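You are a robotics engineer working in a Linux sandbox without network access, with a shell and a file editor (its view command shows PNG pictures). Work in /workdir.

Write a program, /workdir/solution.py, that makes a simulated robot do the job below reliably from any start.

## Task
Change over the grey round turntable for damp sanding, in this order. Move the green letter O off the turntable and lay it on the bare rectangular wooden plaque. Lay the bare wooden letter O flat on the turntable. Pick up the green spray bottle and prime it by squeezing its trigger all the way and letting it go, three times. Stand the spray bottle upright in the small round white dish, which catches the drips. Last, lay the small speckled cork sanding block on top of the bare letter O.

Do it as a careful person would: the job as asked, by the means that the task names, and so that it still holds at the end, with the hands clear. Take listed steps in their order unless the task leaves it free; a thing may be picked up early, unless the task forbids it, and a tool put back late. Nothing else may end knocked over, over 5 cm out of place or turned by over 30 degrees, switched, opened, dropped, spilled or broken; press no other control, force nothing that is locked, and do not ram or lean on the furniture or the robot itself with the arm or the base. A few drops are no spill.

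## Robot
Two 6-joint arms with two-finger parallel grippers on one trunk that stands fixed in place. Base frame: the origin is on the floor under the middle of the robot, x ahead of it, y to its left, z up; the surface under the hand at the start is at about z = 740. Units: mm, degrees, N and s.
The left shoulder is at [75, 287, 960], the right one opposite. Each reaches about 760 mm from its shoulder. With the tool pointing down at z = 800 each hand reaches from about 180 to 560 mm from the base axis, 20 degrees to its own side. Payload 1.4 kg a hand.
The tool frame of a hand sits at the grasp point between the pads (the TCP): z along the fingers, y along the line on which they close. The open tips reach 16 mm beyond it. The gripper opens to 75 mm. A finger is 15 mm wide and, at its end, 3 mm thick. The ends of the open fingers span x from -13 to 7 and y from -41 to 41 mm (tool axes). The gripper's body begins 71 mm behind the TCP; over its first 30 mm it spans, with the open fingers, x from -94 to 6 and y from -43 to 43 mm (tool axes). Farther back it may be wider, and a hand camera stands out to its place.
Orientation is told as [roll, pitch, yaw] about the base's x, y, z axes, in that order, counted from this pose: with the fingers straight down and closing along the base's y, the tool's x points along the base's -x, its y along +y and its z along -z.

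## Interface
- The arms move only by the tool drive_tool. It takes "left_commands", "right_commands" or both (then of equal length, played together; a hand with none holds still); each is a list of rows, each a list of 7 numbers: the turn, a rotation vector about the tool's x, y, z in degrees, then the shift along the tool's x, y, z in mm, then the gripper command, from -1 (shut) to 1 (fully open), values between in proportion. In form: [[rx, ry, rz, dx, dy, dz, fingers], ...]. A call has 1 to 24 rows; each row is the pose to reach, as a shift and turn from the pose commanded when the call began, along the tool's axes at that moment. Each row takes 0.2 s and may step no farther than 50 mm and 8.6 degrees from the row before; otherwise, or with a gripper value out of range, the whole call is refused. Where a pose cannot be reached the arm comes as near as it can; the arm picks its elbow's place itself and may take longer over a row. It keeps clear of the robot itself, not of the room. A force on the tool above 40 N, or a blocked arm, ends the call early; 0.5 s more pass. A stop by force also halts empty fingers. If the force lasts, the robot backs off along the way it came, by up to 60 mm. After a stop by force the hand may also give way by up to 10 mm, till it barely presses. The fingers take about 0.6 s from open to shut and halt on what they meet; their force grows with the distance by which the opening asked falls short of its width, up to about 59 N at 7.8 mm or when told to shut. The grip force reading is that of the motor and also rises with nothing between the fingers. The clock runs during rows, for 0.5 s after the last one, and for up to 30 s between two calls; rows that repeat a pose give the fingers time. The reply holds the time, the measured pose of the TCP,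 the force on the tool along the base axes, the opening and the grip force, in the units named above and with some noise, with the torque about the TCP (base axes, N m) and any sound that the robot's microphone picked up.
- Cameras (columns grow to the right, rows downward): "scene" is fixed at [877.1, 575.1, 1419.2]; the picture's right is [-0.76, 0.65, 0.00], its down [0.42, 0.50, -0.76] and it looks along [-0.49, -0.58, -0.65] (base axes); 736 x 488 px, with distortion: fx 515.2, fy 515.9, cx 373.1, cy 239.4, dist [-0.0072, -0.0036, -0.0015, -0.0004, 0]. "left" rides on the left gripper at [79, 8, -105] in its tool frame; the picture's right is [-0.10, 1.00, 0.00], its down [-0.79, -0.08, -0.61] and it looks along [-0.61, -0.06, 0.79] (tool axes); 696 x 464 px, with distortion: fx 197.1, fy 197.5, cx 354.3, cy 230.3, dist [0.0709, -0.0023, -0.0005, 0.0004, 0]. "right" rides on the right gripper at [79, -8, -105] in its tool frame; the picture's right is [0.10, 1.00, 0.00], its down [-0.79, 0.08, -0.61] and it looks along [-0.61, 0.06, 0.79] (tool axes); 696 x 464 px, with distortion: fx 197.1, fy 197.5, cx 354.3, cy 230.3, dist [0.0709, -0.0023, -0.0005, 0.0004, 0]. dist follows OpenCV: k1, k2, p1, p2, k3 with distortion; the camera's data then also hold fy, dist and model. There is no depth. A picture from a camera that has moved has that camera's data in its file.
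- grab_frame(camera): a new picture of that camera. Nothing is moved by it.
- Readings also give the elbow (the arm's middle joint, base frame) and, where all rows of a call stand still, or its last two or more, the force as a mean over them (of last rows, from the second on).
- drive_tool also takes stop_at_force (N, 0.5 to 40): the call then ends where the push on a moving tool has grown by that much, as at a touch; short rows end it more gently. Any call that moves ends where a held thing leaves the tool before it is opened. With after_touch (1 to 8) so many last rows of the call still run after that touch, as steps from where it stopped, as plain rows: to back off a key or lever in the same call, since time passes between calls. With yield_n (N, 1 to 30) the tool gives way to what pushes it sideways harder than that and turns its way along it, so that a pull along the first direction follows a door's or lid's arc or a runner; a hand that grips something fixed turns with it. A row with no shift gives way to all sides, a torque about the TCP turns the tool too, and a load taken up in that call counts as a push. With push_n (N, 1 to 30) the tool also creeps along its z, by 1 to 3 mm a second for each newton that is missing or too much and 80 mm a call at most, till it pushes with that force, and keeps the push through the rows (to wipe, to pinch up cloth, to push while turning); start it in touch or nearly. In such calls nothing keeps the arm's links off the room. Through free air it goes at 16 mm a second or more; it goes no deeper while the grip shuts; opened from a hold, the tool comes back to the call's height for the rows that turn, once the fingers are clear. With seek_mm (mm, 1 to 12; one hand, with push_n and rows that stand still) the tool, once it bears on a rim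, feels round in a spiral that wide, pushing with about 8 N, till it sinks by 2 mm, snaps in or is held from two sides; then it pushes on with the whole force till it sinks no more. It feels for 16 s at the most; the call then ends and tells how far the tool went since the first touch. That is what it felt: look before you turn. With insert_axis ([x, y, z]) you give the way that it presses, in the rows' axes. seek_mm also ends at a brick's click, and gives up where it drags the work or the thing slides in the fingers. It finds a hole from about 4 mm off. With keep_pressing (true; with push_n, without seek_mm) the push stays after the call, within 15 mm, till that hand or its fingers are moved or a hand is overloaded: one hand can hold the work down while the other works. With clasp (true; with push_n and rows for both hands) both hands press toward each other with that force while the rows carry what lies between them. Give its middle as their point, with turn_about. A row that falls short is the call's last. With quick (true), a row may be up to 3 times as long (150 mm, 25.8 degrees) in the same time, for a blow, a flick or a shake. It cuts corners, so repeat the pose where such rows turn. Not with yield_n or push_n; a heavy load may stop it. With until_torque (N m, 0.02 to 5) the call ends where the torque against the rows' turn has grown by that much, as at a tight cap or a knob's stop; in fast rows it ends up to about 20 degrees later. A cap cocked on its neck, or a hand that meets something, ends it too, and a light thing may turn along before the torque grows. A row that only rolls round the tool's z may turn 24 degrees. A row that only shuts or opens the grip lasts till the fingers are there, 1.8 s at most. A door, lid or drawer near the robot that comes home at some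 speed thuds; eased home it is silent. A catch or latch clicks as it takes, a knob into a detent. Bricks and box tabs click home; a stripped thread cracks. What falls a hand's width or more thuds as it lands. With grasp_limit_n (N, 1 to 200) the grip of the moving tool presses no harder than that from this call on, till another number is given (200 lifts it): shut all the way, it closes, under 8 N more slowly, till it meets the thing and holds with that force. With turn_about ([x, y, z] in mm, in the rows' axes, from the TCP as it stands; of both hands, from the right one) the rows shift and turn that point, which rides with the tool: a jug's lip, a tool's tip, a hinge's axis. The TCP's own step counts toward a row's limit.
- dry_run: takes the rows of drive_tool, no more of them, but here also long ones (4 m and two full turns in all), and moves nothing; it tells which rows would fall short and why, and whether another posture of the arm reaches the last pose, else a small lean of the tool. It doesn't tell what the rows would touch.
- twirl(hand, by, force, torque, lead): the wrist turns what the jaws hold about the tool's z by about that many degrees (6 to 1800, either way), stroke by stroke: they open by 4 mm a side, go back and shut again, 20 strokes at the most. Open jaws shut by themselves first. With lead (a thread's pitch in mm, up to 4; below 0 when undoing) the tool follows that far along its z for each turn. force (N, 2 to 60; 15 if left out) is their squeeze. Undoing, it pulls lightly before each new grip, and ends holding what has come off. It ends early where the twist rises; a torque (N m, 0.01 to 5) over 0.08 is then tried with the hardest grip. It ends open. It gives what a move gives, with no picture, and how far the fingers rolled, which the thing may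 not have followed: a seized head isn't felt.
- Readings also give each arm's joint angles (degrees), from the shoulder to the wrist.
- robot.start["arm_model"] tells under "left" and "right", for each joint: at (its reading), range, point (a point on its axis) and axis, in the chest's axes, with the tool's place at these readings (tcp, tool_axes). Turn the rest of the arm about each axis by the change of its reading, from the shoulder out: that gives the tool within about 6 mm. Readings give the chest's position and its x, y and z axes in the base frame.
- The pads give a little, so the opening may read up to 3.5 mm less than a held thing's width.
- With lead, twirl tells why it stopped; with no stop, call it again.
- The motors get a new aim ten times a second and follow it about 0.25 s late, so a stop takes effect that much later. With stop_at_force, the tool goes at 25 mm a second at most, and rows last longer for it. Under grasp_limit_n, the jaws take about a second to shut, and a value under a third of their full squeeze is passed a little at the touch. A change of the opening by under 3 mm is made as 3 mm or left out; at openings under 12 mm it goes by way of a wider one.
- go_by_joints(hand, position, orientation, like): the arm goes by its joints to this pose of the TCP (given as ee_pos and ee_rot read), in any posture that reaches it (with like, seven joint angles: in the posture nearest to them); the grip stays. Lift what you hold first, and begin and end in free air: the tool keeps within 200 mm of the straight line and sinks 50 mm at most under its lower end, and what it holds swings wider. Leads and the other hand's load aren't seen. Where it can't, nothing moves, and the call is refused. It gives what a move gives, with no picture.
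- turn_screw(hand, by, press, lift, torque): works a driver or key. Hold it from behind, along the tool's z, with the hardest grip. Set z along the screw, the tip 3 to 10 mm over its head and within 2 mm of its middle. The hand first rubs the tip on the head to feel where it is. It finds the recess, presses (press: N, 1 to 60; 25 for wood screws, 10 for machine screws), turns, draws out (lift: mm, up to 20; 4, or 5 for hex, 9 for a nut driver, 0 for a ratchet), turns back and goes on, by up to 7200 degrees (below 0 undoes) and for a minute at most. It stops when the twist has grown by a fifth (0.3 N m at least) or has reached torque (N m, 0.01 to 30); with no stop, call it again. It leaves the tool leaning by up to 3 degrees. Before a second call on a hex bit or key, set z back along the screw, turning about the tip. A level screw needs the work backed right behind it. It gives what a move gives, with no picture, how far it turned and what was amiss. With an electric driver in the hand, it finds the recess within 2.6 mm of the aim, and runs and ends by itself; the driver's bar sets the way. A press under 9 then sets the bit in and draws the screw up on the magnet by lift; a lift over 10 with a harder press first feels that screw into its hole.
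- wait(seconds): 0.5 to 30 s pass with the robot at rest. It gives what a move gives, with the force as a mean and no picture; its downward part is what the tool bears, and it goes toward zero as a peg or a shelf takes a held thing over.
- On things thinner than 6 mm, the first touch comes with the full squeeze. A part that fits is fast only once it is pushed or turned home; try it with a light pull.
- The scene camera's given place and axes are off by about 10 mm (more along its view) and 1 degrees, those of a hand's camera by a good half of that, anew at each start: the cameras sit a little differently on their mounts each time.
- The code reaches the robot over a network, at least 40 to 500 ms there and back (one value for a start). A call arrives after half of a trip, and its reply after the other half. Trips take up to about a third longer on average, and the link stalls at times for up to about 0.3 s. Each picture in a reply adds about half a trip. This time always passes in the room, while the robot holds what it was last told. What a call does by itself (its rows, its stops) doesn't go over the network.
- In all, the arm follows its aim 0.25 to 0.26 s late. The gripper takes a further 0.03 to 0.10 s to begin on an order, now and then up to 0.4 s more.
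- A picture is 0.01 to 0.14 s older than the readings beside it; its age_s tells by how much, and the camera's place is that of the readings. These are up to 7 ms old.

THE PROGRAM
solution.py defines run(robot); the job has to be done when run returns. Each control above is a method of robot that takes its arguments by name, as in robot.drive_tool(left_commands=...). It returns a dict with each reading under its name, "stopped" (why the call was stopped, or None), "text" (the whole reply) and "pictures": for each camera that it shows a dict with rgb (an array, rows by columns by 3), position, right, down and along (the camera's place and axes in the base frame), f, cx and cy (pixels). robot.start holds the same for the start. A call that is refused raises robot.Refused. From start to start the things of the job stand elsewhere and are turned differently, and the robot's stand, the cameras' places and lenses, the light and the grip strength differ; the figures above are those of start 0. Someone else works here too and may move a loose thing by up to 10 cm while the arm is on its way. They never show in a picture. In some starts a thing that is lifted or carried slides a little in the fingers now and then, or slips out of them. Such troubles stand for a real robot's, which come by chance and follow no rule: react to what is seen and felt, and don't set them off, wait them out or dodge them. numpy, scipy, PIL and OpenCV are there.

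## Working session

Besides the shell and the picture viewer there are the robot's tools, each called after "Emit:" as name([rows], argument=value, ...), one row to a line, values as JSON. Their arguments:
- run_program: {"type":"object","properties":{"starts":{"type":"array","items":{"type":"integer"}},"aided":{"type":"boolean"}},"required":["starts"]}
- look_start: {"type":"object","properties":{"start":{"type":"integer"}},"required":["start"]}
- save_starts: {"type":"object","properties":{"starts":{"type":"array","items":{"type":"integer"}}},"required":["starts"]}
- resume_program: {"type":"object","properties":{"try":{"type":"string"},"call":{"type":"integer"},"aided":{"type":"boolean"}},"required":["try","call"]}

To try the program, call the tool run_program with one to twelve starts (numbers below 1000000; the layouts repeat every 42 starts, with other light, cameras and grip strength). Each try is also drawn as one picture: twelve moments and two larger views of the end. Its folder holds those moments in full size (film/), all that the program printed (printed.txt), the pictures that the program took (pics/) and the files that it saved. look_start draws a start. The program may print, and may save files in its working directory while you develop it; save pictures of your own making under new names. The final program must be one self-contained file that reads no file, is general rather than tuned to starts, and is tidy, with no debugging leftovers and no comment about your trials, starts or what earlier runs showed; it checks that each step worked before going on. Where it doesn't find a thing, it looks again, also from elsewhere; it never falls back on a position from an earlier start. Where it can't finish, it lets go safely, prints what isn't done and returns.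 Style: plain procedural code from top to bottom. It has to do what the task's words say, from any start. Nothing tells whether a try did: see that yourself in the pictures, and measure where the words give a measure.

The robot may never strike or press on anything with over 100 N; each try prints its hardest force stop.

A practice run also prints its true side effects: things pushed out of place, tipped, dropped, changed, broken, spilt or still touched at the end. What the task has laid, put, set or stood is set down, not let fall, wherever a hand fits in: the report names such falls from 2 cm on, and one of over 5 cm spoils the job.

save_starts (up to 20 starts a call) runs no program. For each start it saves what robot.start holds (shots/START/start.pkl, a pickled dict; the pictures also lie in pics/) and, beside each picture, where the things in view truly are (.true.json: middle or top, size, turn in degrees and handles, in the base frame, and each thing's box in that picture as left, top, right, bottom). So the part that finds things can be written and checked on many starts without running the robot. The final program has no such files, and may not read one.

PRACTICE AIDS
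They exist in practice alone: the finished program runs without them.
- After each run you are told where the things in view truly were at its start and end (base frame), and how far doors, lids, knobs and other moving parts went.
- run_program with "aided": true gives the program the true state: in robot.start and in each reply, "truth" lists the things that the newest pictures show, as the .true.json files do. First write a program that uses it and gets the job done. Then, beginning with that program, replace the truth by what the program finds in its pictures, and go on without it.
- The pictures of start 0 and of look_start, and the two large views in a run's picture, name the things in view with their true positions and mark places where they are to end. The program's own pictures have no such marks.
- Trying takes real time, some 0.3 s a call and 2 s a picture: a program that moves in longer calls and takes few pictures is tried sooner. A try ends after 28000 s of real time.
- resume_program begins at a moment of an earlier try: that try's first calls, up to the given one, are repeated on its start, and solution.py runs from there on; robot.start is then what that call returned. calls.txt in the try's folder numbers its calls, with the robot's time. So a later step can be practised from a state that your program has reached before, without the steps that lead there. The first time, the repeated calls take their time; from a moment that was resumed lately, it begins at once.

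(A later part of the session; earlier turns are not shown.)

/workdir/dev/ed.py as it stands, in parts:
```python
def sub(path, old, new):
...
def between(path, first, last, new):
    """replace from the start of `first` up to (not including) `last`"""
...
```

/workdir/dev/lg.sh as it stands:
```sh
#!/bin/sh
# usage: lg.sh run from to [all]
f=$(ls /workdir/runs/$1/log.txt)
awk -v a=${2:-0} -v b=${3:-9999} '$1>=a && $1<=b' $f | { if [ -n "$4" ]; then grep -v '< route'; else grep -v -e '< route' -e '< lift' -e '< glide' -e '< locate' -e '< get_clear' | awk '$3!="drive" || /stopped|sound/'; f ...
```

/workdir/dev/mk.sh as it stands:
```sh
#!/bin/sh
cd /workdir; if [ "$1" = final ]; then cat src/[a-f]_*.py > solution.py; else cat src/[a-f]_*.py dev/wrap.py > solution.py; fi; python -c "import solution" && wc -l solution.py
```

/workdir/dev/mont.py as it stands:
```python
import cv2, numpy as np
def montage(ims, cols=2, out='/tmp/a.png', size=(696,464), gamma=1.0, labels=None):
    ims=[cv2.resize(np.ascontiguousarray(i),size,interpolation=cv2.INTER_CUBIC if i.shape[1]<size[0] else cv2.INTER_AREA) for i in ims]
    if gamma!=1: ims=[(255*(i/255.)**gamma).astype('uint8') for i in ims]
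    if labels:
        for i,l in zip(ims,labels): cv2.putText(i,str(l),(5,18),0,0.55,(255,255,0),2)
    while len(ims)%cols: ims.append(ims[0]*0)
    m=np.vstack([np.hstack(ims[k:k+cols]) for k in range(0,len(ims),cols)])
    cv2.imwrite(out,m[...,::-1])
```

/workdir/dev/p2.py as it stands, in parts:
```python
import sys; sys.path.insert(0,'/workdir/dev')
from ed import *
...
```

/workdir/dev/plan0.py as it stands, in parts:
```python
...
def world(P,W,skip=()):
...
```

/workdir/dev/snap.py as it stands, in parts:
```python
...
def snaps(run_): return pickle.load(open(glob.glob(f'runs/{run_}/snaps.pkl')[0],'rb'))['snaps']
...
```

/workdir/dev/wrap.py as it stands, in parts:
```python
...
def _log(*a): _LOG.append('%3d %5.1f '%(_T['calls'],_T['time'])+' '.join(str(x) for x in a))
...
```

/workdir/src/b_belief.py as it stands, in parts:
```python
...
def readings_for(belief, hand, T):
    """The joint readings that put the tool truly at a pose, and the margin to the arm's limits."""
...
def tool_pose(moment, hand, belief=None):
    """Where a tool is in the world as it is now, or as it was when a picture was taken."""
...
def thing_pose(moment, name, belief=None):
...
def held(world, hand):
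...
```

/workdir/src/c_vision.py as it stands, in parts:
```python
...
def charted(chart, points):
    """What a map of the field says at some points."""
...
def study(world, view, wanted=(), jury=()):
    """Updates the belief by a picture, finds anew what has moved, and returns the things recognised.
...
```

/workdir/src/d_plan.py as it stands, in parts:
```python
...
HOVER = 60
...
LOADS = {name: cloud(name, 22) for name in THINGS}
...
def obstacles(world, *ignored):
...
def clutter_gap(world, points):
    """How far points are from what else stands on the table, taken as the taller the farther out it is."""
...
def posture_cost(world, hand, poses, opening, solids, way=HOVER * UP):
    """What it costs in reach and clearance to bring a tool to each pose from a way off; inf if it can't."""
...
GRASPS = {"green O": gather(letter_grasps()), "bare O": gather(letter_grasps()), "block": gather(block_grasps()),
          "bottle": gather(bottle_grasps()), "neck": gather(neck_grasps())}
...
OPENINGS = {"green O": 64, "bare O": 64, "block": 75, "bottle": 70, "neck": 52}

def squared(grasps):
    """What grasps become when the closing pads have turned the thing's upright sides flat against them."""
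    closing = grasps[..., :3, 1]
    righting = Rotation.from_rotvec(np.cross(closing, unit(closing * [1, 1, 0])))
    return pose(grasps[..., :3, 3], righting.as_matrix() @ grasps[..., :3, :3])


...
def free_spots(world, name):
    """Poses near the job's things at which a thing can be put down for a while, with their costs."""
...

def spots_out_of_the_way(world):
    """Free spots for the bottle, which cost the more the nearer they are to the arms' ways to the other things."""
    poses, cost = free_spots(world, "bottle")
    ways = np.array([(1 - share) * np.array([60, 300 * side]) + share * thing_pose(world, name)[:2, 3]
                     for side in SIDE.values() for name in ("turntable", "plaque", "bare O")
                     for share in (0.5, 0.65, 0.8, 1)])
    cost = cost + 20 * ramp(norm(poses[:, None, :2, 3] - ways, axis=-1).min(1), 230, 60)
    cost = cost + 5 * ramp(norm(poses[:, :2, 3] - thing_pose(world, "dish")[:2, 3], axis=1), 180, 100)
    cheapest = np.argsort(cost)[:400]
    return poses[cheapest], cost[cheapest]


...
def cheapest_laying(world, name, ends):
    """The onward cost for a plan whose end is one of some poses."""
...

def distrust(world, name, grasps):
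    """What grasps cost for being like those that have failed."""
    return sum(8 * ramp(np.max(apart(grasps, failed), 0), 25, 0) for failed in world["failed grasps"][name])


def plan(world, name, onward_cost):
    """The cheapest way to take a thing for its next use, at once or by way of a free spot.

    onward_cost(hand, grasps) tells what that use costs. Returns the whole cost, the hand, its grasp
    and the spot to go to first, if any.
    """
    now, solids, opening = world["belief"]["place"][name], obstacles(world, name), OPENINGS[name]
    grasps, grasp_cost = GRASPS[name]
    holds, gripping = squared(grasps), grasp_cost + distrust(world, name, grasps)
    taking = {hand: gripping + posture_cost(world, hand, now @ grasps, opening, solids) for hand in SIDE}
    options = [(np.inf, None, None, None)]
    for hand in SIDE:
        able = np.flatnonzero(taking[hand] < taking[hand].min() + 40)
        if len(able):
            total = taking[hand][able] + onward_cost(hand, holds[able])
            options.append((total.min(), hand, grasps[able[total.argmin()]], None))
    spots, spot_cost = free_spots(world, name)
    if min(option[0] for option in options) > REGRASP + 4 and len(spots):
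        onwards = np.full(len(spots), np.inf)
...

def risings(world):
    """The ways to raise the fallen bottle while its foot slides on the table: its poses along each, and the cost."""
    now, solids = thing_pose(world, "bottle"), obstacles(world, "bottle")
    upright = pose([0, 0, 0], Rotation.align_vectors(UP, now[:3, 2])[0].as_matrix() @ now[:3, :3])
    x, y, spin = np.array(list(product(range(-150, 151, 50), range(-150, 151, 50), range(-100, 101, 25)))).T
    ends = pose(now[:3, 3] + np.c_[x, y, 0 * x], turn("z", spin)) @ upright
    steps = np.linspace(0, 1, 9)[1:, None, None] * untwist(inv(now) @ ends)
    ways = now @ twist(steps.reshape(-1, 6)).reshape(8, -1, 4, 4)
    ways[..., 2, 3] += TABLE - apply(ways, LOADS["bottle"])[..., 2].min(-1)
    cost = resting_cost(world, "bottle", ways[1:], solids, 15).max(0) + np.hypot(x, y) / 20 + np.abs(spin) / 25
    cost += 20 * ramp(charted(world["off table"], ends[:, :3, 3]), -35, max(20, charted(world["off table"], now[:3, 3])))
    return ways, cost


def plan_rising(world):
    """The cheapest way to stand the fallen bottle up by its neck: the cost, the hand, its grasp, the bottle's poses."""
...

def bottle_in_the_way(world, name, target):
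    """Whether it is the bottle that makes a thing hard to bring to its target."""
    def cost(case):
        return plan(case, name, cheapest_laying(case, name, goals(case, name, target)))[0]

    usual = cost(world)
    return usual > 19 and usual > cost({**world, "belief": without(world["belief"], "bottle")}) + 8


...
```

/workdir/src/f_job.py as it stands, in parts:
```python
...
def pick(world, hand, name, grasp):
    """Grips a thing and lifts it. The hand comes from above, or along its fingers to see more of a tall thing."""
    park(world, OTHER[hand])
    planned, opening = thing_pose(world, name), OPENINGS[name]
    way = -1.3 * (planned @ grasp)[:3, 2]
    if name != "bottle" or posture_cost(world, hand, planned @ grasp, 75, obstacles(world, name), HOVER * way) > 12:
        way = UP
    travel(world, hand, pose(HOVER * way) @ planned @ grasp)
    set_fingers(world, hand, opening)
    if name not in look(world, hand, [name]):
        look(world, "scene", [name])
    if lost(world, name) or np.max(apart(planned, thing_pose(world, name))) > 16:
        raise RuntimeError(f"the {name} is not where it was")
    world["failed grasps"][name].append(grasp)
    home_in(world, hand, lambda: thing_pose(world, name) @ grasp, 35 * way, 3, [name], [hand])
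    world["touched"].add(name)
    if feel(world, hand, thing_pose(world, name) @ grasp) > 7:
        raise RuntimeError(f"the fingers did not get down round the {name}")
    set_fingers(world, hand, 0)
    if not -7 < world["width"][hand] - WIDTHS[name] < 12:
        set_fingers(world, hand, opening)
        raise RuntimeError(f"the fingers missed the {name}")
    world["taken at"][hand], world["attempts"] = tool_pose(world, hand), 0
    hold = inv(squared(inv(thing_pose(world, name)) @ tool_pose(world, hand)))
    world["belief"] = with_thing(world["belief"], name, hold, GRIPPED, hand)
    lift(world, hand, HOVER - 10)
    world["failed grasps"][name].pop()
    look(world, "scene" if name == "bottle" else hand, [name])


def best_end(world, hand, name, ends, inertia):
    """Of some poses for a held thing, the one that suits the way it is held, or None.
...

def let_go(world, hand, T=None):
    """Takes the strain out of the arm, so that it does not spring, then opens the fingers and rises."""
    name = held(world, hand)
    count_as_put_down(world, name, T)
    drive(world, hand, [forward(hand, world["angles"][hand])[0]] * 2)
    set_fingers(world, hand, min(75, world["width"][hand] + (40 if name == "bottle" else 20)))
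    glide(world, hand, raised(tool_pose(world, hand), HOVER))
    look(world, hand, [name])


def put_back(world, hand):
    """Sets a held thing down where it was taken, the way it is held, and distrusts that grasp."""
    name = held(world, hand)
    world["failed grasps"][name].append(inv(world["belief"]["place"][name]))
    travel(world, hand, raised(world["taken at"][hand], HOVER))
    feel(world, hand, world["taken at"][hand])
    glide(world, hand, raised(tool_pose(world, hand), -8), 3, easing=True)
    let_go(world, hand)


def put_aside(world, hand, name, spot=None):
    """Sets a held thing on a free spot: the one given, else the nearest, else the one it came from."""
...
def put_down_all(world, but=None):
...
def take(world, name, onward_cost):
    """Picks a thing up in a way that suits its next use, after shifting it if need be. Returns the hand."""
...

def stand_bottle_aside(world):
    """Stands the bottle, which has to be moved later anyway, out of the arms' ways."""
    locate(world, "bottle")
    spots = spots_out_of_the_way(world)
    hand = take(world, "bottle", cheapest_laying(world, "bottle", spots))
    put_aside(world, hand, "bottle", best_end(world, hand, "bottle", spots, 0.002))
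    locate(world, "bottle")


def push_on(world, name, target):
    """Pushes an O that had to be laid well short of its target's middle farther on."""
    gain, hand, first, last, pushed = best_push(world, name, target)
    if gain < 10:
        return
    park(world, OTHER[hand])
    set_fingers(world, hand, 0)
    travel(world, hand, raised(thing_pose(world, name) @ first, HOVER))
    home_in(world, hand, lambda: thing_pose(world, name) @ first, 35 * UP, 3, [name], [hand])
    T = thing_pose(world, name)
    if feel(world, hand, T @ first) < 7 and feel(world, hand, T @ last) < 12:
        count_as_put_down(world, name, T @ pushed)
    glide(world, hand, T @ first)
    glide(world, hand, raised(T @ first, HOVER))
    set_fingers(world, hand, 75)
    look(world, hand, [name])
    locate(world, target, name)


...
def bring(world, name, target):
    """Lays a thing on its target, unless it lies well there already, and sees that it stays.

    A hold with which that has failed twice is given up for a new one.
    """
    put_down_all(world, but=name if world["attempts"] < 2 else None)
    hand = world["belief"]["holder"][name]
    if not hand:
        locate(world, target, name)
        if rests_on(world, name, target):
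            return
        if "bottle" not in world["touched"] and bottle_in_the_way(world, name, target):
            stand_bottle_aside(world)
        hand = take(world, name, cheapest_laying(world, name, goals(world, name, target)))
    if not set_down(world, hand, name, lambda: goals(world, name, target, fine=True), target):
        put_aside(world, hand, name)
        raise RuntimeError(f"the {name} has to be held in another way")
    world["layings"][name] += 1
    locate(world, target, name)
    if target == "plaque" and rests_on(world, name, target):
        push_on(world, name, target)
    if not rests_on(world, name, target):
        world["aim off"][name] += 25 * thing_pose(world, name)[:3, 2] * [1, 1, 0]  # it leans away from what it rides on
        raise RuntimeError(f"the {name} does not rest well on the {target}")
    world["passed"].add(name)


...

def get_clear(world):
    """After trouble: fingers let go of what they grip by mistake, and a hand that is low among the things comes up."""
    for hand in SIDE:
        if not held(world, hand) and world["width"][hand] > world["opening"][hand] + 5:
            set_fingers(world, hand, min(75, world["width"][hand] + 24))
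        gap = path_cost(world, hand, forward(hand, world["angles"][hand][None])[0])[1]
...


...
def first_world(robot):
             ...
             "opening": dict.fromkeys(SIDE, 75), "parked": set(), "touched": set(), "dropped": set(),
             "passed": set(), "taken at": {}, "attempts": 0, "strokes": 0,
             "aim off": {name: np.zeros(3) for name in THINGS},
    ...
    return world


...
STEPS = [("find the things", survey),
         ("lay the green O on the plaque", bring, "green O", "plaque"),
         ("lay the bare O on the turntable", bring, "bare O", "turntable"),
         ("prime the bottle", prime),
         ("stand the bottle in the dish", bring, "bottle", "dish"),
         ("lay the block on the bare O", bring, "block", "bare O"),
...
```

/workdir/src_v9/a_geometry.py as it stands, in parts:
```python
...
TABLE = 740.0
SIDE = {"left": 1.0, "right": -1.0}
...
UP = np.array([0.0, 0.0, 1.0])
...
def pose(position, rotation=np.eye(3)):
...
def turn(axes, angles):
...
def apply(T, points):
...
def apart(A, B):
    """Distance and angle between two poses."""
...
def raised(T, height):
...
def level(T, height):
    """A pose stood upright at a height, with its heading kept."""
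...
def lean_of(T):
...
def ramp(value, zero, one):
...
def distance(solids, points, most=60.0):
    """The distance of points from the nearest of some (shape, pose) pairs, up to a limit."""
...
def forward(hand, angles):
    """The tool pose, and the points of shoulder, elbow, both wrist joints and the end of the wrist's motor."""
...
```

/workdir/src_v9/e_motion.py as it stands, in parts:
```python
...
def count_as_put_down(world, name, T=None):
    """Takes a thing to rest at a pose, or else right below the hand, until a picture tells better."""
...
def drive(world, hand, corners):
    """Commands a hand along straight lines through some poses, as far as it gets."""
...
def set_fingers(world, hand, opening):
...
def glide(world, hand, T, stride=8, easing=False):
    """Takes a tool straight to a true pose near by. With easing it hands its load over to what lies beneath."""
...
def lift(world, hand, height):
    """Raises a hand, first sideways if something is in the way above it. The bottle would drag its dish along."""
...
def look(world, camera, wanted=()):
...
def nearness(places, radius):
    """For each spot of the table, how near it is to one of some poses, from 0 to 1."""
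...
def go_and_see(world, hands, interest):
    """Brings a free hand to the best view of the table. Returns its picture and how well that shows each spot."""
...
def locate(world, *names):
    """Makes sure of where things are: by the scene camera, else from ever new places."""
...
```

```bash
cd /workdir; cat > dev/t52.py <<'E'
import sys; sys.path.insert(0,'dev')
from load import *
import copy
rng=np.random.default_rng(0)
fs=sorted(glob.glob('runs/05[0-2]*/snaps.pkl'))+sorted(glob.glob('runs/04[0-3]*/snaps.pkl'))+sorted(glob.glob('runs/03[4-7]*/snaps.pkl'))
cases=[]
for f in fs:
    D=pickle.load(open(f,'rb')); S=D['snaps']
    s=next((S[k-1] for k,s in enumerate(S) if 'bottle' in s['world']['touched']),None)
    if s is None or any(s['world']['belief']['holder'].values()): continue
    for side in (90,-90):
        w=copy.deepcopy(s['world']); w.update(D['maps'])
        B=w['belief']['place']['bottle']
        T=pose([0,0,24])@level(B,TABLE)@pose([*rng.normal(0,10,1),-np.sign(side)*rng.uniform(25,70),0],turn('z',rng.normal(0,20)))@pose([0,0,0],turn('x',side))
        w['belief']['place']['bottle']=T
        g=distance(obstacles(w,'bottle'),apply(T,LOADS['bottle'])).min()
        if g>0: cases.append((f[5:-10],w))
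pickle.dump(cases,open('dev/w/fallen.pkl','wb')); print(len(cases))
E
python dev/t52.py; cat > dev/t53.py <<'E'
import sys; sys.path.insert(0,'dev')
from load import *
cases=pickle.load(open('dev/w/fallen.pkl','rb'))
G=GRASPS['neck'][0]
tab=[]
for n,w in cases:
    T=thing_pose(w,'bottle'); neck=apply(T,np.array([[0,0,148.]]))[0]
    tk=[posture_cost(w,h,T@G,52,obstacles(w,'bottle')).min() for h in SIDE]
    free=[max(readings_for(w['belief'],h,T@G)[1]) for h in SIDE]
    c=plan_rising(w)[0]
    tab.append((min(tk),max(free),c))
    h='left' if neck[1]>0 else 'right'; d=neck[:2]-[60,300*SIDE[h]]
    rel=(np.degrees(np.arctan2(T[1,2],T[0,2])-np.arctan2(d[1],d[0]))+180)%360-180
    if c>30: print(n,'neck',neck[:2].round(),'dist %.0f rel %.0f'%(norm(d),rel),'take %.0f margin %.0f total %.0f'%tab[-1],'off %.0f'%charted(w['off table'],neck))
tab=np.array(tab); print(len(tab),'reach',(tab[:,1]>2).sum(),'take',(tab[:,0]<40).sum(),'total',(tab[:,2]<60).sum())
E
python dev/t53.py
```

```text
76
050_start138 neck [257. 574.] dist 338 rel 42 take 0 margin 58 total inf off 51
050_start54 neck [268. 577.] dist 346 rel 35 take 0 margin 60 total inf off 40
050_start63 neck [419. 715.] dist 549 rel 22 take 12 margin 39 total inf off -108
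050_start71 neck [483. -87.] dist 474 rel -154 take inf margin 74 total inf off -174
050_start71 neck [709. 236.] dist 652 rel 68 take inf margin -4 total inf off -133
050_start96 neck [262. 561.] dist 330 rel 43 take 0 margin 58 total inf off 40
052_start2037 neck [302. 751.] dist 512 rel 39 take 0 margin 70 total 40 off -71
052_start2037 neck [410. 339.] dist 352 rel -80 take inf margin 45 total inf off -231
052_start2038 neck [206.  -7.] dist 327 rel 138 take 1 margin 58 total inf off 112
052_start2039 neck [228. 185.] dist 204 rel 177 take 1 margin 45 total inf off 151
052_start2041 neck [240. 233.] dist 192 rel 154 take 0 margin 54 total inf off 123
052_start2043 neck [707. 195.] dist 655 rel 59 take inf margin -9 total inf off -114
052_start2045 neck [651. 235.] dist 594 rel 79 take inf margin 34 total inf off -101
040_start1049 neck [ -4. 384.] dist 105 rel 63 take inf margin 22 total inf off 182
040_start2017 neck [270.  38.] dist 335 rel -104 take 0 margin 64 total inf off 19
040_start2021 neck [720. 112.] dist 686 rel -9 take inf margin -69 total inf off -200
040_start2022 neck [154.  99.] dist 222 rel -124 take inf margin 48 total inf off 152
041_start1037 neck [ 494. -112.] dist 473 rel -138 take inf margin 75 total inf off -165
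041_start1037 neck [697. 253.] dist 638 rel 68 take inf margin 4 total inf off -108
042_start121 neck [642. 226.] dist 586 rel 83 take inf margin 28 total inf off 19
042_start71 neck [746. 216.] dist 691 rel 42 take inf margin -37 total inf off -139
043_start2023 neck [196. 168.] dist 189 rel -157 take 3 margin 40 total inf off 177
043_start2024 neck [155. 168.] dist 162 rel -172 take inf margin 63 total inf off 129
043_start2025 neck [720. 256.] dist 662 rel 36 take inf margin -28 total inf off -134
043_start2026 neck [547. 358.] dist 490 rel 60 take 0 margin 56 total 38 off 110
043_start2028 neck [261. 543.] dist 315 rel 41 take 0 margin 56 total inf off 33
043_start2034 neck [691. 159.] dist 646 rel 32 take inf margin -19 total inf off -156
034_start1009 neck [246.  76.] dist 291 rel -128 take 1 margin 63 total inf off 50
034_start1014 neck [150. 103.] dist 217 rel -122 take inf margin 47 total inf off 158
034_start1015 neck [209. 165.] dist 201 rel -161 take 1 margin 42 total inf off 166
034_start1016 neck [148. 173.] dist 155 rel -177 take inf margin 71 total inf off 138
034_start1017 neck [730. 246.] dist 672 rel 26 take inf margin -43 total inf off -147
034_start1018 neck [527. 363.] dist 471 rel 63 take 0 margin 57 total 42 off 118
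035_start1009 neck [248.  97.] dist 277 rel -131 take 1 margin 63 total 75 off 48
035_start1012 neck [585. 315.] dist 525 rel 54 take 0 margin 64 total inf off 35
036_start1020 neck [295. 187.] dist 261 rel -56 take 0 margin 69 total 41 off -8
036_start1022 neck [700. 212.] dist 646 rel -17 take inf margin -42 total inf off -144
036_start1023 neck [219. -63.] dist 285 rel 110 take 4 margin 63 total inf off -20
036_start1024 neck [ 173. -128.] dist 205 rel 154 take inf margin 47 total inf off 130
036_start1025 neck [597. 171.] dist 552 rel 27 take 3 margin 33 total inf off -135
036_start1029 neck [336. 728.] dist 509 rel 34 take 0 margin 69 total 48 off -102
036_start1030 neck [208.   7.] dist 328 rel -104 take 1 margin 58 total inf off 102
036_start1031 neck [221. 185.] dist 198 rel 178 take 1 margin 47 total inf off 158
76 reach 68 take 56 total 38
```

```bash
cd /workdir; cp src/d_plan.py dev/w/d_plan_arc.py; cat > dev/p3.py <<'E'
import sys; sys.path.insert(0,'/workdir/dev')
from ed import *
between('d','def risings(','def bottle_in_the_way(','')
between('d','def distrust(','def plan(','')
sub('d','''    now, solids, opening = world["belief"]["place"][name], obstacles(world, name), OPENINGS[name]
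    grasps, grasp_cost = GRASPS[name]
    holds, gripping = squared(grasps), grasp_cost + distrust(world, name, grasps)
    taking = {hand: gripping + posture_cost(world, hand, now @ grasps, opening, solids) for hand in SIDE}
''','''    now, solids, kind = world["belief"]["place"][name], obstacles(world, name), taken_as(world, name)
    (grasps, grasp_cost), opening = GRASPS[kind], OPENINGS[kind]
    holds = squared(grasps)
    distrust = sum(8 * ramp(np.max(apart(grasps, failed), 0), 25, 0) for failed in world["failed grasps"][name])
    taking = {hand: grasp_cost + distrust + posture_cost(world, hand, now @ grasps, opening, solids) for hand in SIDE}
''')
sub('d','''def squared(grasps):''','''def taken_as(world, name):
    """The kind of grasp that a thing needs: its own, or for a bottle that has fallen over, that of the neck."""
    return "neck" if name == "bottle" and lean_of(thing_pose(world, name)) > 45 else name


def squared(grasps):''')
sub('f','''    planned, opening = thing_pose(world, name), OPENINGS[name]
''','''    planned, opening = thing_pose(world, name), OPENINGS[taken_as(world, name)]
''')
sub('f','''    lift(world, hand, HOVER - 10)
''','''    lift(world, hand, HOVER - 10 if taken_as(world, name) == name else 150)
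''')
between('f','def let_go(','def put_back(','''def let_go(world, hand, T=None):
    """Takes the strain out of the arm, so that it does not spring, then opens the fingers and draws them away."""
    name = held(world, hand)
    under_head = name == "bottle" and inv(world["belief"]["place"][name])[2, 3] < 175
    count_as_put_down(world, name, T)
    drive(world, hand, [forward(hand, world["angles"][hand])[0]] * 2)
    set_fingers(world, hand, min(75, world["width"][hand] + (40 if name == "bottle" and not under_head else 20)))
    tool = tool_pose(world, hand)
    glide(world, hand, tool @ pose(-HOVER * UP) if under_head else raised(tool, HOVER))
    look(world, hand, [name])


''')
between('f','def stand_bottle_aside(','def push_on(','''def stand_bottle(world, find_spots):
    """Stands the bottle on the best of some spots."""
    locate(world, "bottle")
    spots = find_spots(world, "bottle")
    hand = take(world, "bottle", cheapest_laying(world, "bottle", spots))
    put_aside(world, hand, "bottle", best_end(world, hand, "bottle", spots, 0.002))
    locate(world, "bottle")


def right_bottle(world):
    """Stands the bottle up again if it has fallen over, which a hand's camera has to bear out."""
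    if "bottle" not in world["touched"] or any(world["belief"]["holder"].values()):
        return
    locate(world, "bottle")
    if taken_as(world, "bottle") == "neck":
        middle = thing_pose(world, "bottle") @ pose(120 * UP)
        study(world, go_and_see(world, SIDE, nearness([middle], 70))[0], ["bottle"])
    if taken_as(world, "bottle") == "neck":
        stand_bottle(world, free_spots)


''')
sub('f','''        if "bottle" not in world["touched"] and bottle_in_the_way(world, name, target):
            stand_bottle_aside(world)
''','''        if not (world["strokes"] or world["bottle aside"]) and bottle_in_the_way(world, name, target):
            stand_bottle(world, spots_out_of_the_way)
            world["bottle aside"] = True
''')
sub('f','''"attempts": 0, "strokes": 0,''','''"attempts": 0, "strokes": 0, "bottle aside": False,''')
sub('f','''                get_clear(world)
''','''                get_clear(world)
                right_bottle(world)
''')
between('d','def spots_out_of_the_way(','    cost = cost + 20 * ramp','''def spots_out_of_the_way(world, name):
    """Free spots for a thing, which cost the more the nearer they are to the arms' ways to the other things."""
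    poses, cost = free_spots(world, name)
    ways = np.array([(1 - share) * np.array([60, 300 * side]) + share * thing_pose(world, other)[:2, 3]
                     for side in SIDE.values() for other in ("turntable", "plaque", "bare O")
                     for share in (0.5, 0.65, 0.8, 1)])
''')
E
python dev/p3.py; cat > dev/t53.py <<'E'
import sys; sys.path.insert(0,'dev')
from load import *
cases=pickle.load(open('dev/w/fallen.pkl','rb'))[int(sys.argv[1])::2]
G=GRASPS['neck'][0]
tab=[]
for n,w in cases:
    T=thing_pose(w,'bottle'); neck=apply(T,np.array([[0,0,148.]]))[0]
    tk=[posture_cost(w,h,T@G,52,obstacles(w,'bottle')).min() for h in SIDE]
    free=[max(readings_for(w['belief'],h,T@G)[1]) for h in SIDE]
    t=time.time(); c=plan(w,'bottle',cheapest_laying(w,'bottle',free_spots(w,'bottle')))[0]
    tab.append((min(tk),max(free),c))
    h='left' if neck[1]>0 else 'right'; d=neck[:2]-[60,300*SIDE[h]]
    rel=(np.degrees(np.arctan2(T[1,2],T[0,2])-np.arctan2(d[1],d[0]))+180)%360-180
    if c>30: print(n,'neck',neck[:2].round(),'dist %.0f rel %.0f'%(norm(d),rel),'take %.0f margin %.0f total %.0f'%tab[-1],'off %.0f'%charted(w['off table'],neck),'%.1fs'%(time.time()-t))
tab=np.array(tab); print(len(tab),'reach',(tab[:,1]>2).sum(),'take',(tab[:,0]<40).sum(),'total',(tab[:,2]<60).sum())
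E
python dev/t53.py 0 > dev/w/o0 2>&1 & python dev/t53.py 1 > dev/w/o1 2>&1; wait; cat dev/w/o0 dev/w/o1
```

```text
050_start71 neck [483. -87.] dist 474 rel -154 take inf margin 74 total inf off -174 0.7s
052_start2037 neck [410. 339.] dist 352 rel -80 take inf margin 45 total inf off -231 0.9s
052_start2039 neck [228. 185.] dist 204 rel 177 take 1 margin 45 total inf off 151 0.7s
052_start2041 neck [240. 233.] dist 192 rel 154 take 0 margin 54 total inf off 123 0.7s
052_start2045 neck [651. 235.] dist 594 rel 79 take inf margin 34 total inf off -101 0.6s
040_start1049 neck [ -4. 384.] dist 105 rel 63 take inf margin 22 total inf off 182 0.8s
040_start2022 neck [154.  99.] dist 222 rel -124 take inf margin 48 total inf off 152 0.8s
041_start1037 neck [697. 253.] dist 638 rel 68 take inf margin 4 total inf off -108 0.6s
043_start2025 neck [720. 256.] dist 662 rel 36 take inf margin -28 total inf off -134 0.7s
034_start1015 neck [209. 165.] dist 201 rel -161 take 1 margin 42 total inf off 166 0.8s
034_start1016 neck [148. 173.] dist 155 rel -177 take inf margin 71 total inf off 138 1.0s
035_start1009 neck [248.  97.] dist 277 rel -131 take 1 margin 63 total inf off 48 1.0s
036_start1024 neck [ 173. -128.] dist 205 rel 154 take inf margin 47 total inf off 130 1.0s
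036_start1030 neck [208.   7.] dist 328 rel -104 take 1 margin 58 total inf off 102 0.6s
38 reach 37 take 29 total 24
050_start71 neck [709. 236.] dist 652 rel 68 take inf margin -4 total inf off -133 0.6s
052_start2038 neck [206.  -7.] dist 327 rel 138 take 1 margin 58 total inf off 112 0.6s
052_start2043 neck [707. 195.] dist 655 rel 59 take inf margin -9 total inf off -114 1.0s
040_start2021 neck [720. 112.] dist 686 rel -9 take inf margin -69 total inf off -200 1.0s
041_start1037 neck [ 494. -112.] dist 473 rel -138 take inf margin 75 total inf off -165 0.6s
042_start121 neck [642. 226.] dist 586 rel 83 take inf margin 28 total inf off 19 0.7s
042_start71 neck [746. 216.] dist 691 rel 42 take inf margin -37 total inf off -139 0.6s
043_start2023 neck [196. 168.] dist 189 rel -157 take 3 margin 40 total inf off 177 0.8s
043_start2024 neck [155. 168.] dist 162 rel -172 take inf margin 63 total inf off 129 1.0s
043_start2034 neck [691. 159.] dist 646 rel 32 take inf margin -19 total inf off -156 0.8s
034_start1009 neck [246.  76.] dist 291 rel -128 take 1 margin 63 total inf off 50 0.9s
034_start1014 neck [150. 103.] dist 217 rel -122 take inf margin 47 total inf off 158 0.8s
034_start1017 neck [730. 246.] dist 672 rel 26 take inf margin -43 total inf off -147 0.8s
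036_start1022 neck [700. 212.] dist 646 rel -17 take inf margin -42 total inf off -144 0.6s
036_start1023 neck [219. -63.] dist 285 rel 110 take 4 margin 63 total inf off -20 1.0s
036_start1031 neck [221. 185.] dist 198 rel 178 take 1 margin 47 total inf off 158 0.8s
38 reach 31 take 27 total 22
```

```bash
cd /workdir; cat >> dev/wrap.py <<'E'
_TOPPLE=1   # 1: topple test only, 2: topple at first bottle pick within the whole job
def _topple(world,hand):
    _T['toppled']=True
    B=level(thing_pose(world,'bottle'),TABLE); opts=[]
    rng=np.random.default_rng(int(abs(B[0,3]*7)))
    for s in (1,-1):
        L=pose([0,0,24])@B@pose([0,-s*25,0],turn('x',s*90))
        P=apply(L,LOADS['bottle'])
        opts.append((min(20,distance(obstacles(world,'bottle'),P).min(),clutter_gap(world,P).min())-max(0,charted(world['off table'],P).max()-60)/3+rng.uniform(0,10),s))
    s=max(opts)[1]
    G=pose([0,0,12])@B@pose([0,0,0],turn('x',s*27))@inv(world['belief']['place']['bottle'])
    glide(world,hand,G); count_as_put_down(world,'bottle'); set_fingers(world,hand,75)
    glide(world,hand,raised(tool_pose(world,hand),70)); world['dropped'].add('bottle')
    _log('!! FORCED TOPPLE',s,opts)
    raise RuntimeError('the bottle was toppled for practice')
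_pick=pick
def pick(world,hand,name,grasp):
    _pick(world,hand,name,grasp)
    if _TOPPLE and name=='bottle' and not _T.get('toppled'): _topple(world,hand)
def _test(world):
    if not _T.get('toppled'):
        locate(world,'bottle'); take(world,'bottle',cheapest_laying(world,'bottle',free_spots(world,'bottle')))
    put_down_all(world)
    locate(world,'bottle')
    if lean_of(thing_pose(world,'bottle'))>10: raise RuntimeError('still down')
if _TOPPLE==1: STEPS=STEPS[:1]+[('topple test',_test)]
E
dev/mk.sh
```

```text
2081 solution.py
```

Emit:
run_program(starts=[3061,3063,3064,3065,3069,3070], aided=true)

```text
start 3061: the program ran to its end; ended at 213 s after 138 calls; force stops 0; side effects: none; picture: runs/057_start3061/film.png
truly, at the start (base frame, mm): ring letter middle [631.0, -230.0, 813.0], turned -129.0 degrees; bare plaque middle [726.0, -80.0, 749.0], turned 137.0 degrees; bare oh letter middle [277.0, -153.0, 755.0], turned -44.0 degrees; banding wheel top top [636.0, -198.0, 798.0], turned -135.0 degrees; water mister middle [595.0, 51.0, 852.0], turned 163.0 degrees; small spray bottle trigger middle [624.0, 42.0, 920.0], turned to -0.0 degrees (shut 0.0, open 20.0); mixing dish middle [738.0, 222.0, 754.0], turned 171.0 degrees; sanding block middle [442.0, -91.0, 755.0], turned -21.0 degrees; mosaic letter middle [171.0, -492.0, 755.0], turned -135.0 degrees; stencilled tee letter middle [258.0, -400.0, 755.0], turned -135.0 degrees; jar lid middle [355.0, -659.0, 819.0], turned 160.0 degrees; tub lid middle [117.0, -667.0, 789.0], turned 171.0 degrees; sage paint jar middle [355.0, -659.0, 782.0], turned 160.0 degrees; filler tub middle [117.0, -667.0, 765.0], turned 171.0 degrees; stencilled serif letter middle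 [-21.0, -535.0, 755.0], turned -135.0 degrees; grey paintbrush middle [492.0, -567.0, 746.0], turned -57.0 degrees
truly, at the end (base frame, mm): ring letter middle [643.0, -231.0, 813.0], turned -110.0 degrees; bare plaque middle [726.0, -80.0, 749.0], turned 137.0 degrees; bare oh letter middle [277.0, -153.0, 755.0], turned -44.0 degrees; banding wheel top top [637.0, -198.0, 798.0], turned -116.0 degrees; water mister middle [453.0, -235.0, 852.0], turned -149.0 degrees; small spray bottle trigger middle [480.0, -220.0, 920.0], turned to -0.0 degrees (shut 0.0, open 20.0); mixing dish middle [738.0, 222.0, 754.0], turned 171.0 degrees; sanding block middle [382.0, -64.0, 755.0], turned -45.0 degrees; jar lid middle [355.0, -659.0, 819.0], turned 160.0 degrees; mosaic letter middle [171.0, -492.0, 755.0], turned -135.0 degrees; stencilled tee letter middle [258.0, -400.0, 755.0], turned -135.0 degrees; tub lid middle [117.0, -667.0, 789.0], turned 171.0 degrees; sage paint jar middle [355.0, -659.0, 782.0], turned 160.0 degrees; filler tub middle [117.0, -667.0, 765.0], turned 171.0 degrees; stencilled serif letter middle [-21.0, -535.0, 755.0], turned -135.0 degrees; black paintbrush middle [298.0, -824.0, 829.0], turned -174.0 degrees
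truly, parts that move: small spray bottle trigger turns from 0 (shut) to 20 (open) degrees: -0 at the start, -0 to -0 on the way, -0 at the end; banding wheel head turns from 0 (shut) to 360 (open) degrees: 0 at the start, 0 to 19.1 on the way, 19.1 at the end
Trouble: the bottle was toppled for practice
The turntable is changed over.

start 3063: the program ran to its end; ended at 360 s after 170 calls; force stops 0; side effects: none; picture: runs/057_start3063/film.png
truly, at the start (base frame, mm): ring letter middle [570.0, 328.0, 813.0], turned -171.0 degrees; bare plaque middle [560.0, 510.0, 749.0], turned 0.0 degrees; bare oh letter middle [561.0, 91.0, 755.0], turned -108.0 degrees; banding wheel top top [590.0, 310.0, 798.0], turned -90.0 degrees; water mister middle [425.0, 335.0, 852.0], turned 176.0 degrees; small spray bottle trigger middle [455.0, 334.0, 920.0], turned to -0.0 degrees (shut 0.0, open 20.0); mixing dish middle [344.0, 523.0, 754.0], turned 163.0 degrees; sanding block middle [291.0, 321.0, 755.0], turned 172.0 degrees; stencilled tee letter middle [465.0, -101.0, 755.0], turned -90.0 degrees; mosaic letter middle [468.0, -227.0, 755.0], turned -90.0 degrees; banding wheel head middle [590.0, 310.0, 792.0], turned to -0.0 degrees (shut 0.0, open 360.0); banding wheel middle [590.0, 310.0, 762.0], turned -90.0 degrees
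truly, at the end (base frame, mm): ring letter middle [571.0, 328.0, 813.0], turned -172.0 degrees; bare plaque middle [560.0, 510.0, 749.0], turned 0.0 degrees; bare oh letter middle [564.0, 92.0, 755.0], turned -109.0 degrees; banding wheel top top [590.0, 310.0, 798.0], turned -91.0 degrees; water mister middle [455.0, 184.0, 852.0], turned -147.0 degrees; small spray bottle trigger middle [481.0, 200.0, 920.0], turned to -0.0 degrees (shut 0.0, open 20.0); mixing dish middle [344.0, 523.0, 754.0], turned 163.0 degrees; sanding block middle [291.0, 321.0, 755.0], turned 172.0 degrees; stencilled serif letter middle [363.0, -393.0, 755.0], turned -90.0 degrees; daisy letter middle [488.0, -526.0, 758.0], turned -90.0 degrees; tub lid middle [554.0, -390.0, 789.0], turned -144.0 degrees; bare aitch letter middle [540.0, 635.0, 755.0], turned -93.0 degrees; filler tub middle [554.0, -390.0, 765.0], turned -144.0 degrees
truly, parts that move: small spray bottle trigger turns from 0 (shut) to 20 (open) degrees: -0 at the start, -0 to -0 on the way, -0 at the end; banding wheel head turns from 0 (shut) to 360 (open) degrees: -0 at the start, -1 to -0 on the way, -1 at the end
Trouble: the bottle was toppled for practice
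Trouble: the bottle slipped out of the left hand
The turntable is changed over.

start 3064: the program ran to its end; ended at 196 s after 95 calls; force stops 0; side effects: saucer was pushed out of place; picture: runs/057_start3064/film.png
truly, at the start (base frame, mm): ring letter middle [502.0, 321.0, 813.0], turned 2.0 degrees; bare plaque middle [604.0, 499.0, 749.0], turned 8.0 degrees; bare oh letter middle [446.0, 51.0, 755.0], turned 64.0 degrees; banding wheel top top [540.0, 310.0, 798.0], turned -90.0 degrees; water mister middle [256.0, 402.0, 852.0], turned -167.0 degrees; small spray bottle trigger middle [286.0, 409.0, 920.0], turned to -0.0 degrees (shut 0.0, open 20.0); mixing dish middle [184.0, 646.0, 754.0], turned 179.0 degrees; sanding block middle [304.0, 215.0, 755.0], turned 86.0 degrees; stencilled tee letter middle [415.0, -101.0, 755.0], turned -90.0 degrees; banding wheel head middle [540.0, 310.0, 792.0], turned to -0.0 degrees (shut 0.0, open 360.0); banding wheel middle [540.0, 310.0, 762.0], turned -90.0 degrees; mosaic letter middle [418.0, -227.0, 755.0], turned -90.0 degrees; filler crumb middle [269.0, -348.0, 741.0], turned -90.0 degrees
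truly, at the end (base frame, mm): ring letter middle [502.0, 321.0, 813.0], turned 2.0 degrees; bare plaque middle [604.0, 499.0, 749.0], turned 8.0 degrees; bare oh letter middle [446.0, 51.0, 755.0], turned 64.0 degrees; banding wheel top top [540.0, 310.0, 798.0], turned -90.0 degrees; water mister middle [277.0, 478.0, 852.0], turned 178.0 degrees; small spray bottle trigger middle [307.0, 477.0, 920.0], turned to -0.0 degrees (shut 0.0, open 20.0); mixing dish middle [169.0, 714.0, 754.0], turned 161.0 degrees; sanding block middle [304.0, 215.0, 755.0], turned 86.0 degrees; stencilled serif letter middle [313.0, -393.0, 755.0], turned -90.0 degrees; daisy letter middle [438.0, -526.0, 758.0], turned -90.0 degrees; tub lid middle [504.0, -389.0, 789.0], turned -144.0 degrees; bare aitch letter middle [490.0, 635.0, 755.0], turned -93.0 degrees; filler tub middle [504.0, -389.0, 765.0], turned -144.0 degrees; flowered mug middle [511.0, -695.0, 791.0], turned -154.0 degrees; mosaic letter middle [418.0, -227.0, 755.0], turned -90.0 degrees; banding wheel head middle [540.0, 310.0, 792.0], turned to -0.0 degrees (shut 0.0, open 360.0)
truly, parts that move: small spray bottle trigger turns from 0 (shut) to 20 (open) degrees: -0 at the start, -0 to -0 on the way, -0 at the end; banding wheel head turns from 0 (shut) to 360 (open) degrees: -0 at the start, -0 to -0 on the way, -0 at the end
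Trouble: the bottle was toppled for practice
The turntable is changed over.

start 3065: the program ran to its end; ended at 188 s after 103 calls; force stops 0; side effects: none; picture: runs/057_start3065/film.png
truly, at the start (base frame, mm): ring letter middle [559.0, 292.0, 813.0], turned 161.0 degrees; bare plaque middle [591.0, 490.0, 749.0], turned 0.0 degrees; bare oh letter middle [365.0, 95.0, 755.0], turned -163.0 degrees; banding wheel top top [540.0, 310.0, 798.0], turned -90.0 degrees; water mister middle [207.0, 432.0, 852.0], turned -81.0 degrees; small spray bottle trigger middle [202.0, 463.0, 920.0], turned to -0.0 degrees (shut 0.0, open 20.0); mixing dish middle [341.0, 519.0, 754.0], turned 4.0 degrees; sanding block middle [311.0, 300.0, 755.0], turned 154.0 degrees; stencilled tee letter middle [415.0, -101.0, 755.0], turned -90.0 degrees; banding wheel head middle [540.0, 310.0, 792.0], turned to 0.0 degrees (shut 0.0, open 360.0); banding wheel middle [540.0, 310.0, 762.0], turned -90.0 degrees; mosaic letter middle [418.0, -227.0, 755.0], turned -90.0 degrees; bare aitch letter middle [490.0, 635.0, 755.0], turned -93.0 degrees
truly, at the end (base frame, mm): ring letter middle [559.0, 292.0, 813.0], turned 161.0 degrees; bare plaque middle [591.0, 490.0, 749.0], turned 0.0 degrees; bare oh letter middle [365.0, 95.0, 755.0], turned -163.0 degrees; banding wheel top top [540.0, 310.0, 798.0], turned -90.0 degrees; water mister middle [392.0, 400.0, 852.0], turned -118.0 degrees; small spray bottle trigger middle [406.0, 427.0, 920.0], turned to -0.0 degrees (shut 0.0, open 20.0); mixing dish middle [352.0, 565.0, 754.0], turned -26.0 degrees; sanding block middle [311.0, 300.0, 755.0], turned 154.0 degrees; stencilled serif letter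 middle [313.0, -393.0, 755.0], turned -90.0 degrees; daisy letter middle [438.0, -526.0, 758.0], turned -90.0 degrees; tub lid middle [504.0, -389.0, 789.0], turned -144.0 degrees; bare aitch letter middle [490.0, 635.0, 755.0], turned -93.0 degrees; filler tub middle [504.0, -389.0, 765.0], turned -144.0 degrees; flowered mug middle [511.0, -695.0, 791.0], turned -154.0 degrees; mosaic letter middle [418.0, -227.0, 755.0], turned -90.0 degrees
truly, parts that move: small spray bottle trigger turns from 0 (shut) to 20 (open) degrees: -0 at the start, -0 to -0 on the way, -0 at the end; banding wheel head turns from 0 (shut) to 360 (open) degrees: 0 at the start, 0 to 0 on the way, 0 at the end
Trouble: the bottle was toppled for practice
The turntable is changed over.

start 3069: the program ran to its end; ended at 130 s after 73 calls; force stops 0; side effects: none; picture: runs/057_start3069/film.png
truly, at the start (base frame, mm): ring letter middle [582.0, -170.0, 813.0], turned 100.0 degrees; bare plaque middle [698.0, 8.0, 749.0], turned 134.0 degrees; bare oh letter middle [284.0, -106.0, 755.0], turned -150.0 degrees; banding wheel top top [601.0, -163.0, 798.0], turned -135.0 degrees; water mister middle [487.0, 198.0, 852.0], turned -139.0 degrees; small spray bottle trigger middle [510.0, 218.0, 920.0], turned to -0.0 degrees (shut 0.0, open 20.0); mixing dish middle [691.0, 291.0, 754.0], turned -17.0 degrees; sanding block middle [517.0, 13.0, 755.0], turned 109.0 degrees; jar lid middle [319.0, -624.0, 819.0], turned 160.0 degrees; stencilled tee letter middle [222.0, -365.0, 755.0], turned -135.0 degrees; mosaic letter middle [135.0, -457.0, 755.0], turned -135.0 degrees; sage paint jar middle [319.0, -624.0, 782.0], turned 160.0 degrees; grey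 paintbrush middle [457.0, -532.0, 746.0], turned -57.0 degrees; crumpled glove middle [423.0, -648.0, 746.0]; black paintbrush middle [262.0, -789.0, 829.0], turned -174.0 degrees; crumpled glove middle [428.0, -718.0, 745.0]
truly, at the end (base frame, mm): ring letter middle [582.0, -170.0, 813.0], turned 100.0 degrees; bare plaque middle [698.0, 8.0, 749.0], turned 134.0 degrees; bare oh letter middle [284.0, -106.0, 755.0], turned -150.0 degrees; banding wheel top top [601.0, -163.0, 798.0], turned -135.0 degrees; water mister middle [583.0, 158.0, 852.0], turned -128.0 degrees; small spray bottle trigger middle [602.0, 182.0, 920.0], turned to -0.0 degrees (shut 0.0, open 20.0); mixing dish middle [691.0, 291.0, 754.0], turned -17.0 degrees; sanding block middle [517.0, 13.0, 755.0], turned 109.0 degrees; jar lid middle [319.0, -624.0, 819.0], turned 160.0 degrees; sage paint jar middle [319.0, -624.0, 782.0], turned 160.0 degrees; mosaic letter middle [135.0, -457.0, 755.0], turned -135.0 degrees; stencilled tee letter middle [222.0, -365.0, 755.0], turned -135.0 degrees; tub lid middle [81.0, -632.0, 789.0], turned 171.0 degrees; filler tub middle [81.0, -632.0, 765.0], turned 171.0 degrees; black paintbrush middle [262.0, -789.0, 829.0], turned -174.0 degrees; grey paintbrush middle [457.0, -532.0, 746.0], turned -57.0 degrees
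truly, parts that move: small spray bottle trigger turns from 0 (shut) to 20 (open) degrees: -0 at the start, -0 to -0 on the way, -0 at the end; banding wheel head turns from 0 (shut) to 360 (open) degrees: -0 at the start, -0 to -0 on the way, -0 at the end
Trouble: the bottle was toppled for practice
The turntable is changed over.

start 3070: the program ran to its end; ended at 309 s after 190 calls; force stops 6, the hardest at 40 N; side effects: none; picture: runs/057_start3070/film.png
truly, at the start (base frame, mm): ring letter middle [661.0, -146.0, 813.0], turned -32.0 degrees; bare plaque middle [718.0, 20.0, 749.0], turned -49.0 degrees; bare oh letter middle [416.0, -215.0, 755.0], turned -104.0 degrees; banding wheel top top [636.0, -127.0, 798.0], turned -135.0 degrees; water mister middle [492.0, 164.0, 852.0], turned 146.0 degrees; small spray bottle trigger middle [517.0, 146.0, 920.0], turned to -0.0 degrees (shut 0.0, open 20.0); mixing dish middle [748.0, 313.0, 754.0], turned 11.0 degrees; sanding block middle [395.0, 43.0, 755.0], turned -142.0 degrees; jar lid middle [355.0, -589.0, 819.0], turned 160.0 degrees; mosaic letter middle [170.0, -421.0, 755.0], turned -135.0 degrees; stencilled tee letter middle [257.0, -330.0, 755.0], turned -135.0 degrees; sage paint jar middle [355.0, -589.0, 782.0], turned 160.0 degrees; tub lid middle [117.0, -596.0, 789.0], turned 171.0 degrees; grey paintbrush middle [492.0, -497.0, 746.0], turned -57.0 degrees; black paintbrush middle [298.0, -753.0, 829.0], turned -174.0 degrees; crumpled glove middle [458.0, -613.0, 746.0]
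truly, at the end (base frame, mm): ring letter middle [661.0, -146.0, 813.0], turned -32.0 degrees; bare plaque middle [718.0, 20.0, 749.0], turned -49.0 degrees; bare oh letter middle [416.0, -215.0, 755.0], turned -104.0 degrees; banding wheel top top [636.0, -127.0, 798.0], turned -135.0 degrees; water mister middle [723.0, 169.0, 852.0], turned 58.0 degrees; small spray bottle trigger middle [706.0, 143.0, 920.0], turned to -0.0 degrees (shut 0.0, open 20.0); mixing dish middle [761.0, 316.0, 754.0], turned 5.0 degrees; sanding block middle [395.0, 43.0, 755.0], turned -142.0 degrees; jar lid middle [355.0, -589.0, 819.0], turned 160.0 degrees; tub lid middle [117.0, -596.0, 789.0], turned 171.0 degrees; sage paint jar middle [355.0, -589.0, 782.0], turned 160.0 degrees; mosaic letter middle [170.0, -421.0, 755.0], turned -135.0 degrees; filler tub middle [117.0, -596.0, 765.0], turned 171.0 degrees; black paintbrush middle [298.0, -753.0, 829.0], turned -174.0 degrees; stencilled tee letter middle [257.0, -330.0, 755.0], turned -135.0 degrees; jar lid middle [149.0, -739.0, 805.0], turned -142.0 degrees
truly, parts that move: small spray bottle trigger turns from 0 (shut) to 20 (open) degrees: -0 at the start, -0 to -0 on the way, -0 at the end; banding wheel head turns from 0 (shut) to 360 (open) degrees: 0 at the start, 0 to 0 on the way, 0 at the end
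Trouble: the left arm stopped in row 9 (left hand): the force on the tool passed its limit at 40 N (the readings are from after the stop); the commanded pose is now the measured one
Trouble: the left arm stopped in row 2 (left hand): the force on the tool passed its limit at 40 N (the readings are from after the stop); the commanded pose is now the measured one
Trouble: the left arm stopped in row 4 (left hand): the force on the tool passed its limit at 40 N (the readings are from after the stop); the commanded pose is now the measured one
Trouble: the left arm stopped in row 3 (left hand): the force on the tool passed its limit at 40 N (the readings are from after the stop); the commanded pose is now the measured one
Trouble: no grasp of the bottle will do
The turntable is changed over.
```

```bash
cd /workdir; for s in 3061 3069; do echo "=== $s"; n=$(grep -n "FORCED TOPPLE" runs/057_start$s/log.txt | cut -d: -f2 | awk '{print $1}'); dev/lg.sh 057_start$s $n; done
```

```text
=== 3061
 66 110.5 !! FORCED TOPPLE -1 [(np.float64(-6.496901889560528), 1), (np.float64(1.3881847112517152), -1)]
 70 113.8 look#20 scene bot | tur gre bot bar dis pla blo | JUMP [gre, bot, blo] (2,1,-0) bot(-2,3,-5 t95/96) WHEEL 19.1
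 72 123.9 < travel [right] [336.7 -149.4 1028.6] h-0 t43 miss [-3.9 1. -0.4]
 74 125.0 look#21 right bot | tur gre bot dis pla blo | (1,1,-0) bot(-0,-0,-1 t95/95)
 76 126.6 look#22 scene bot | tur gre bot bar dis pla blo | (1,1,-0) bot(-1,-0,-1 t95/95)
 76 126.6 < plan [bottle] cost 6.4 right [499.6 -119.6 757.2] h49 t45 spot False
 79 137.2 < travel [left] [233.6 506.8 1050. ] h50 t20 miss [0. -0.6 2.1]
 81 141.8 < travel [right] [499.6 -119.6 817.2] h49 t45 miss [2.7 -0.5 2.1]
 84 144.1 look#23 right bot | tur gre bot dis pla blo | (1,1,-0) bot(-1,-0,-1 t95/95)
 87 150.3 look#24 right bot? | tur blo | (1,1,-0) bot(-1,-0,-1 t95/95)
 87 150.3 < home_in [right] miss [-0.8 -1.1 -2.6] 0.3deg
100 166.5 look#25 scene bot | tur gre bot bar dis pla blo | JUMP [bot] (2,1,0) bot(1,-2,1 t84/84)
100 166.5 < pick [right, bottle]
117 181.8 < travel [right] [447.7 -239.5 954. ] h-62 t39 miss [0.5 0.7 0.7]
119 182.9 look#26 scene bot | tur gre bot bar dis pla blo | (2,1,0) bot(1,-2,1 t1/1)
121 184.6 look#27 scene | tur gre bot bar dis pla blo | (2,1,0) bot(1,-2,2 t1/1)
124 187.7 look#28 scene bot | tur gre bot bar dis pla blo | (2,1,0) bot(2,-3,2 t1/0)
124 187.7 < home_in [right] miss [-0.6 -0.2 0. ] 0.8deg
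131 197.7 look#29 right bot | tur gre bot bar pla | (2,0,0)
131 197.7 < set_down [right, bottle] True
133 199.3 look#30 scene bot | tur gre bot bar dis pla blo | (2,0,0)
135 200.9 look#31 scene bot | tur gre bot bar dis pla blo | (2,0,0)
138 213.1 < travel [right] [233.6 -506.8 1050. ] h-50 t20 miss [-0.2 -0.7 -0.3]
=== 3069
 64 115.6 !! FORCED TOPPLE -1 [(np.float32(-27.20912), 1), (np.float64(-4.130855035139366), -1)]
 68 120.1 look#24 scene bot | tur gre bot bar dis pla blo | (-0,4,0) tur(2,2,2) bot(-0,3,0)
 70 121.6 look#25 scene bot | tur gre bot bar dis pla blo | (-0,4,0) tur(2,2,2) bot(-0,3,0)
 73 130.2 < travel [left] [233.6 506.8 1050. ] h50 t20 miss [0.1 -0.2 1.6]
```

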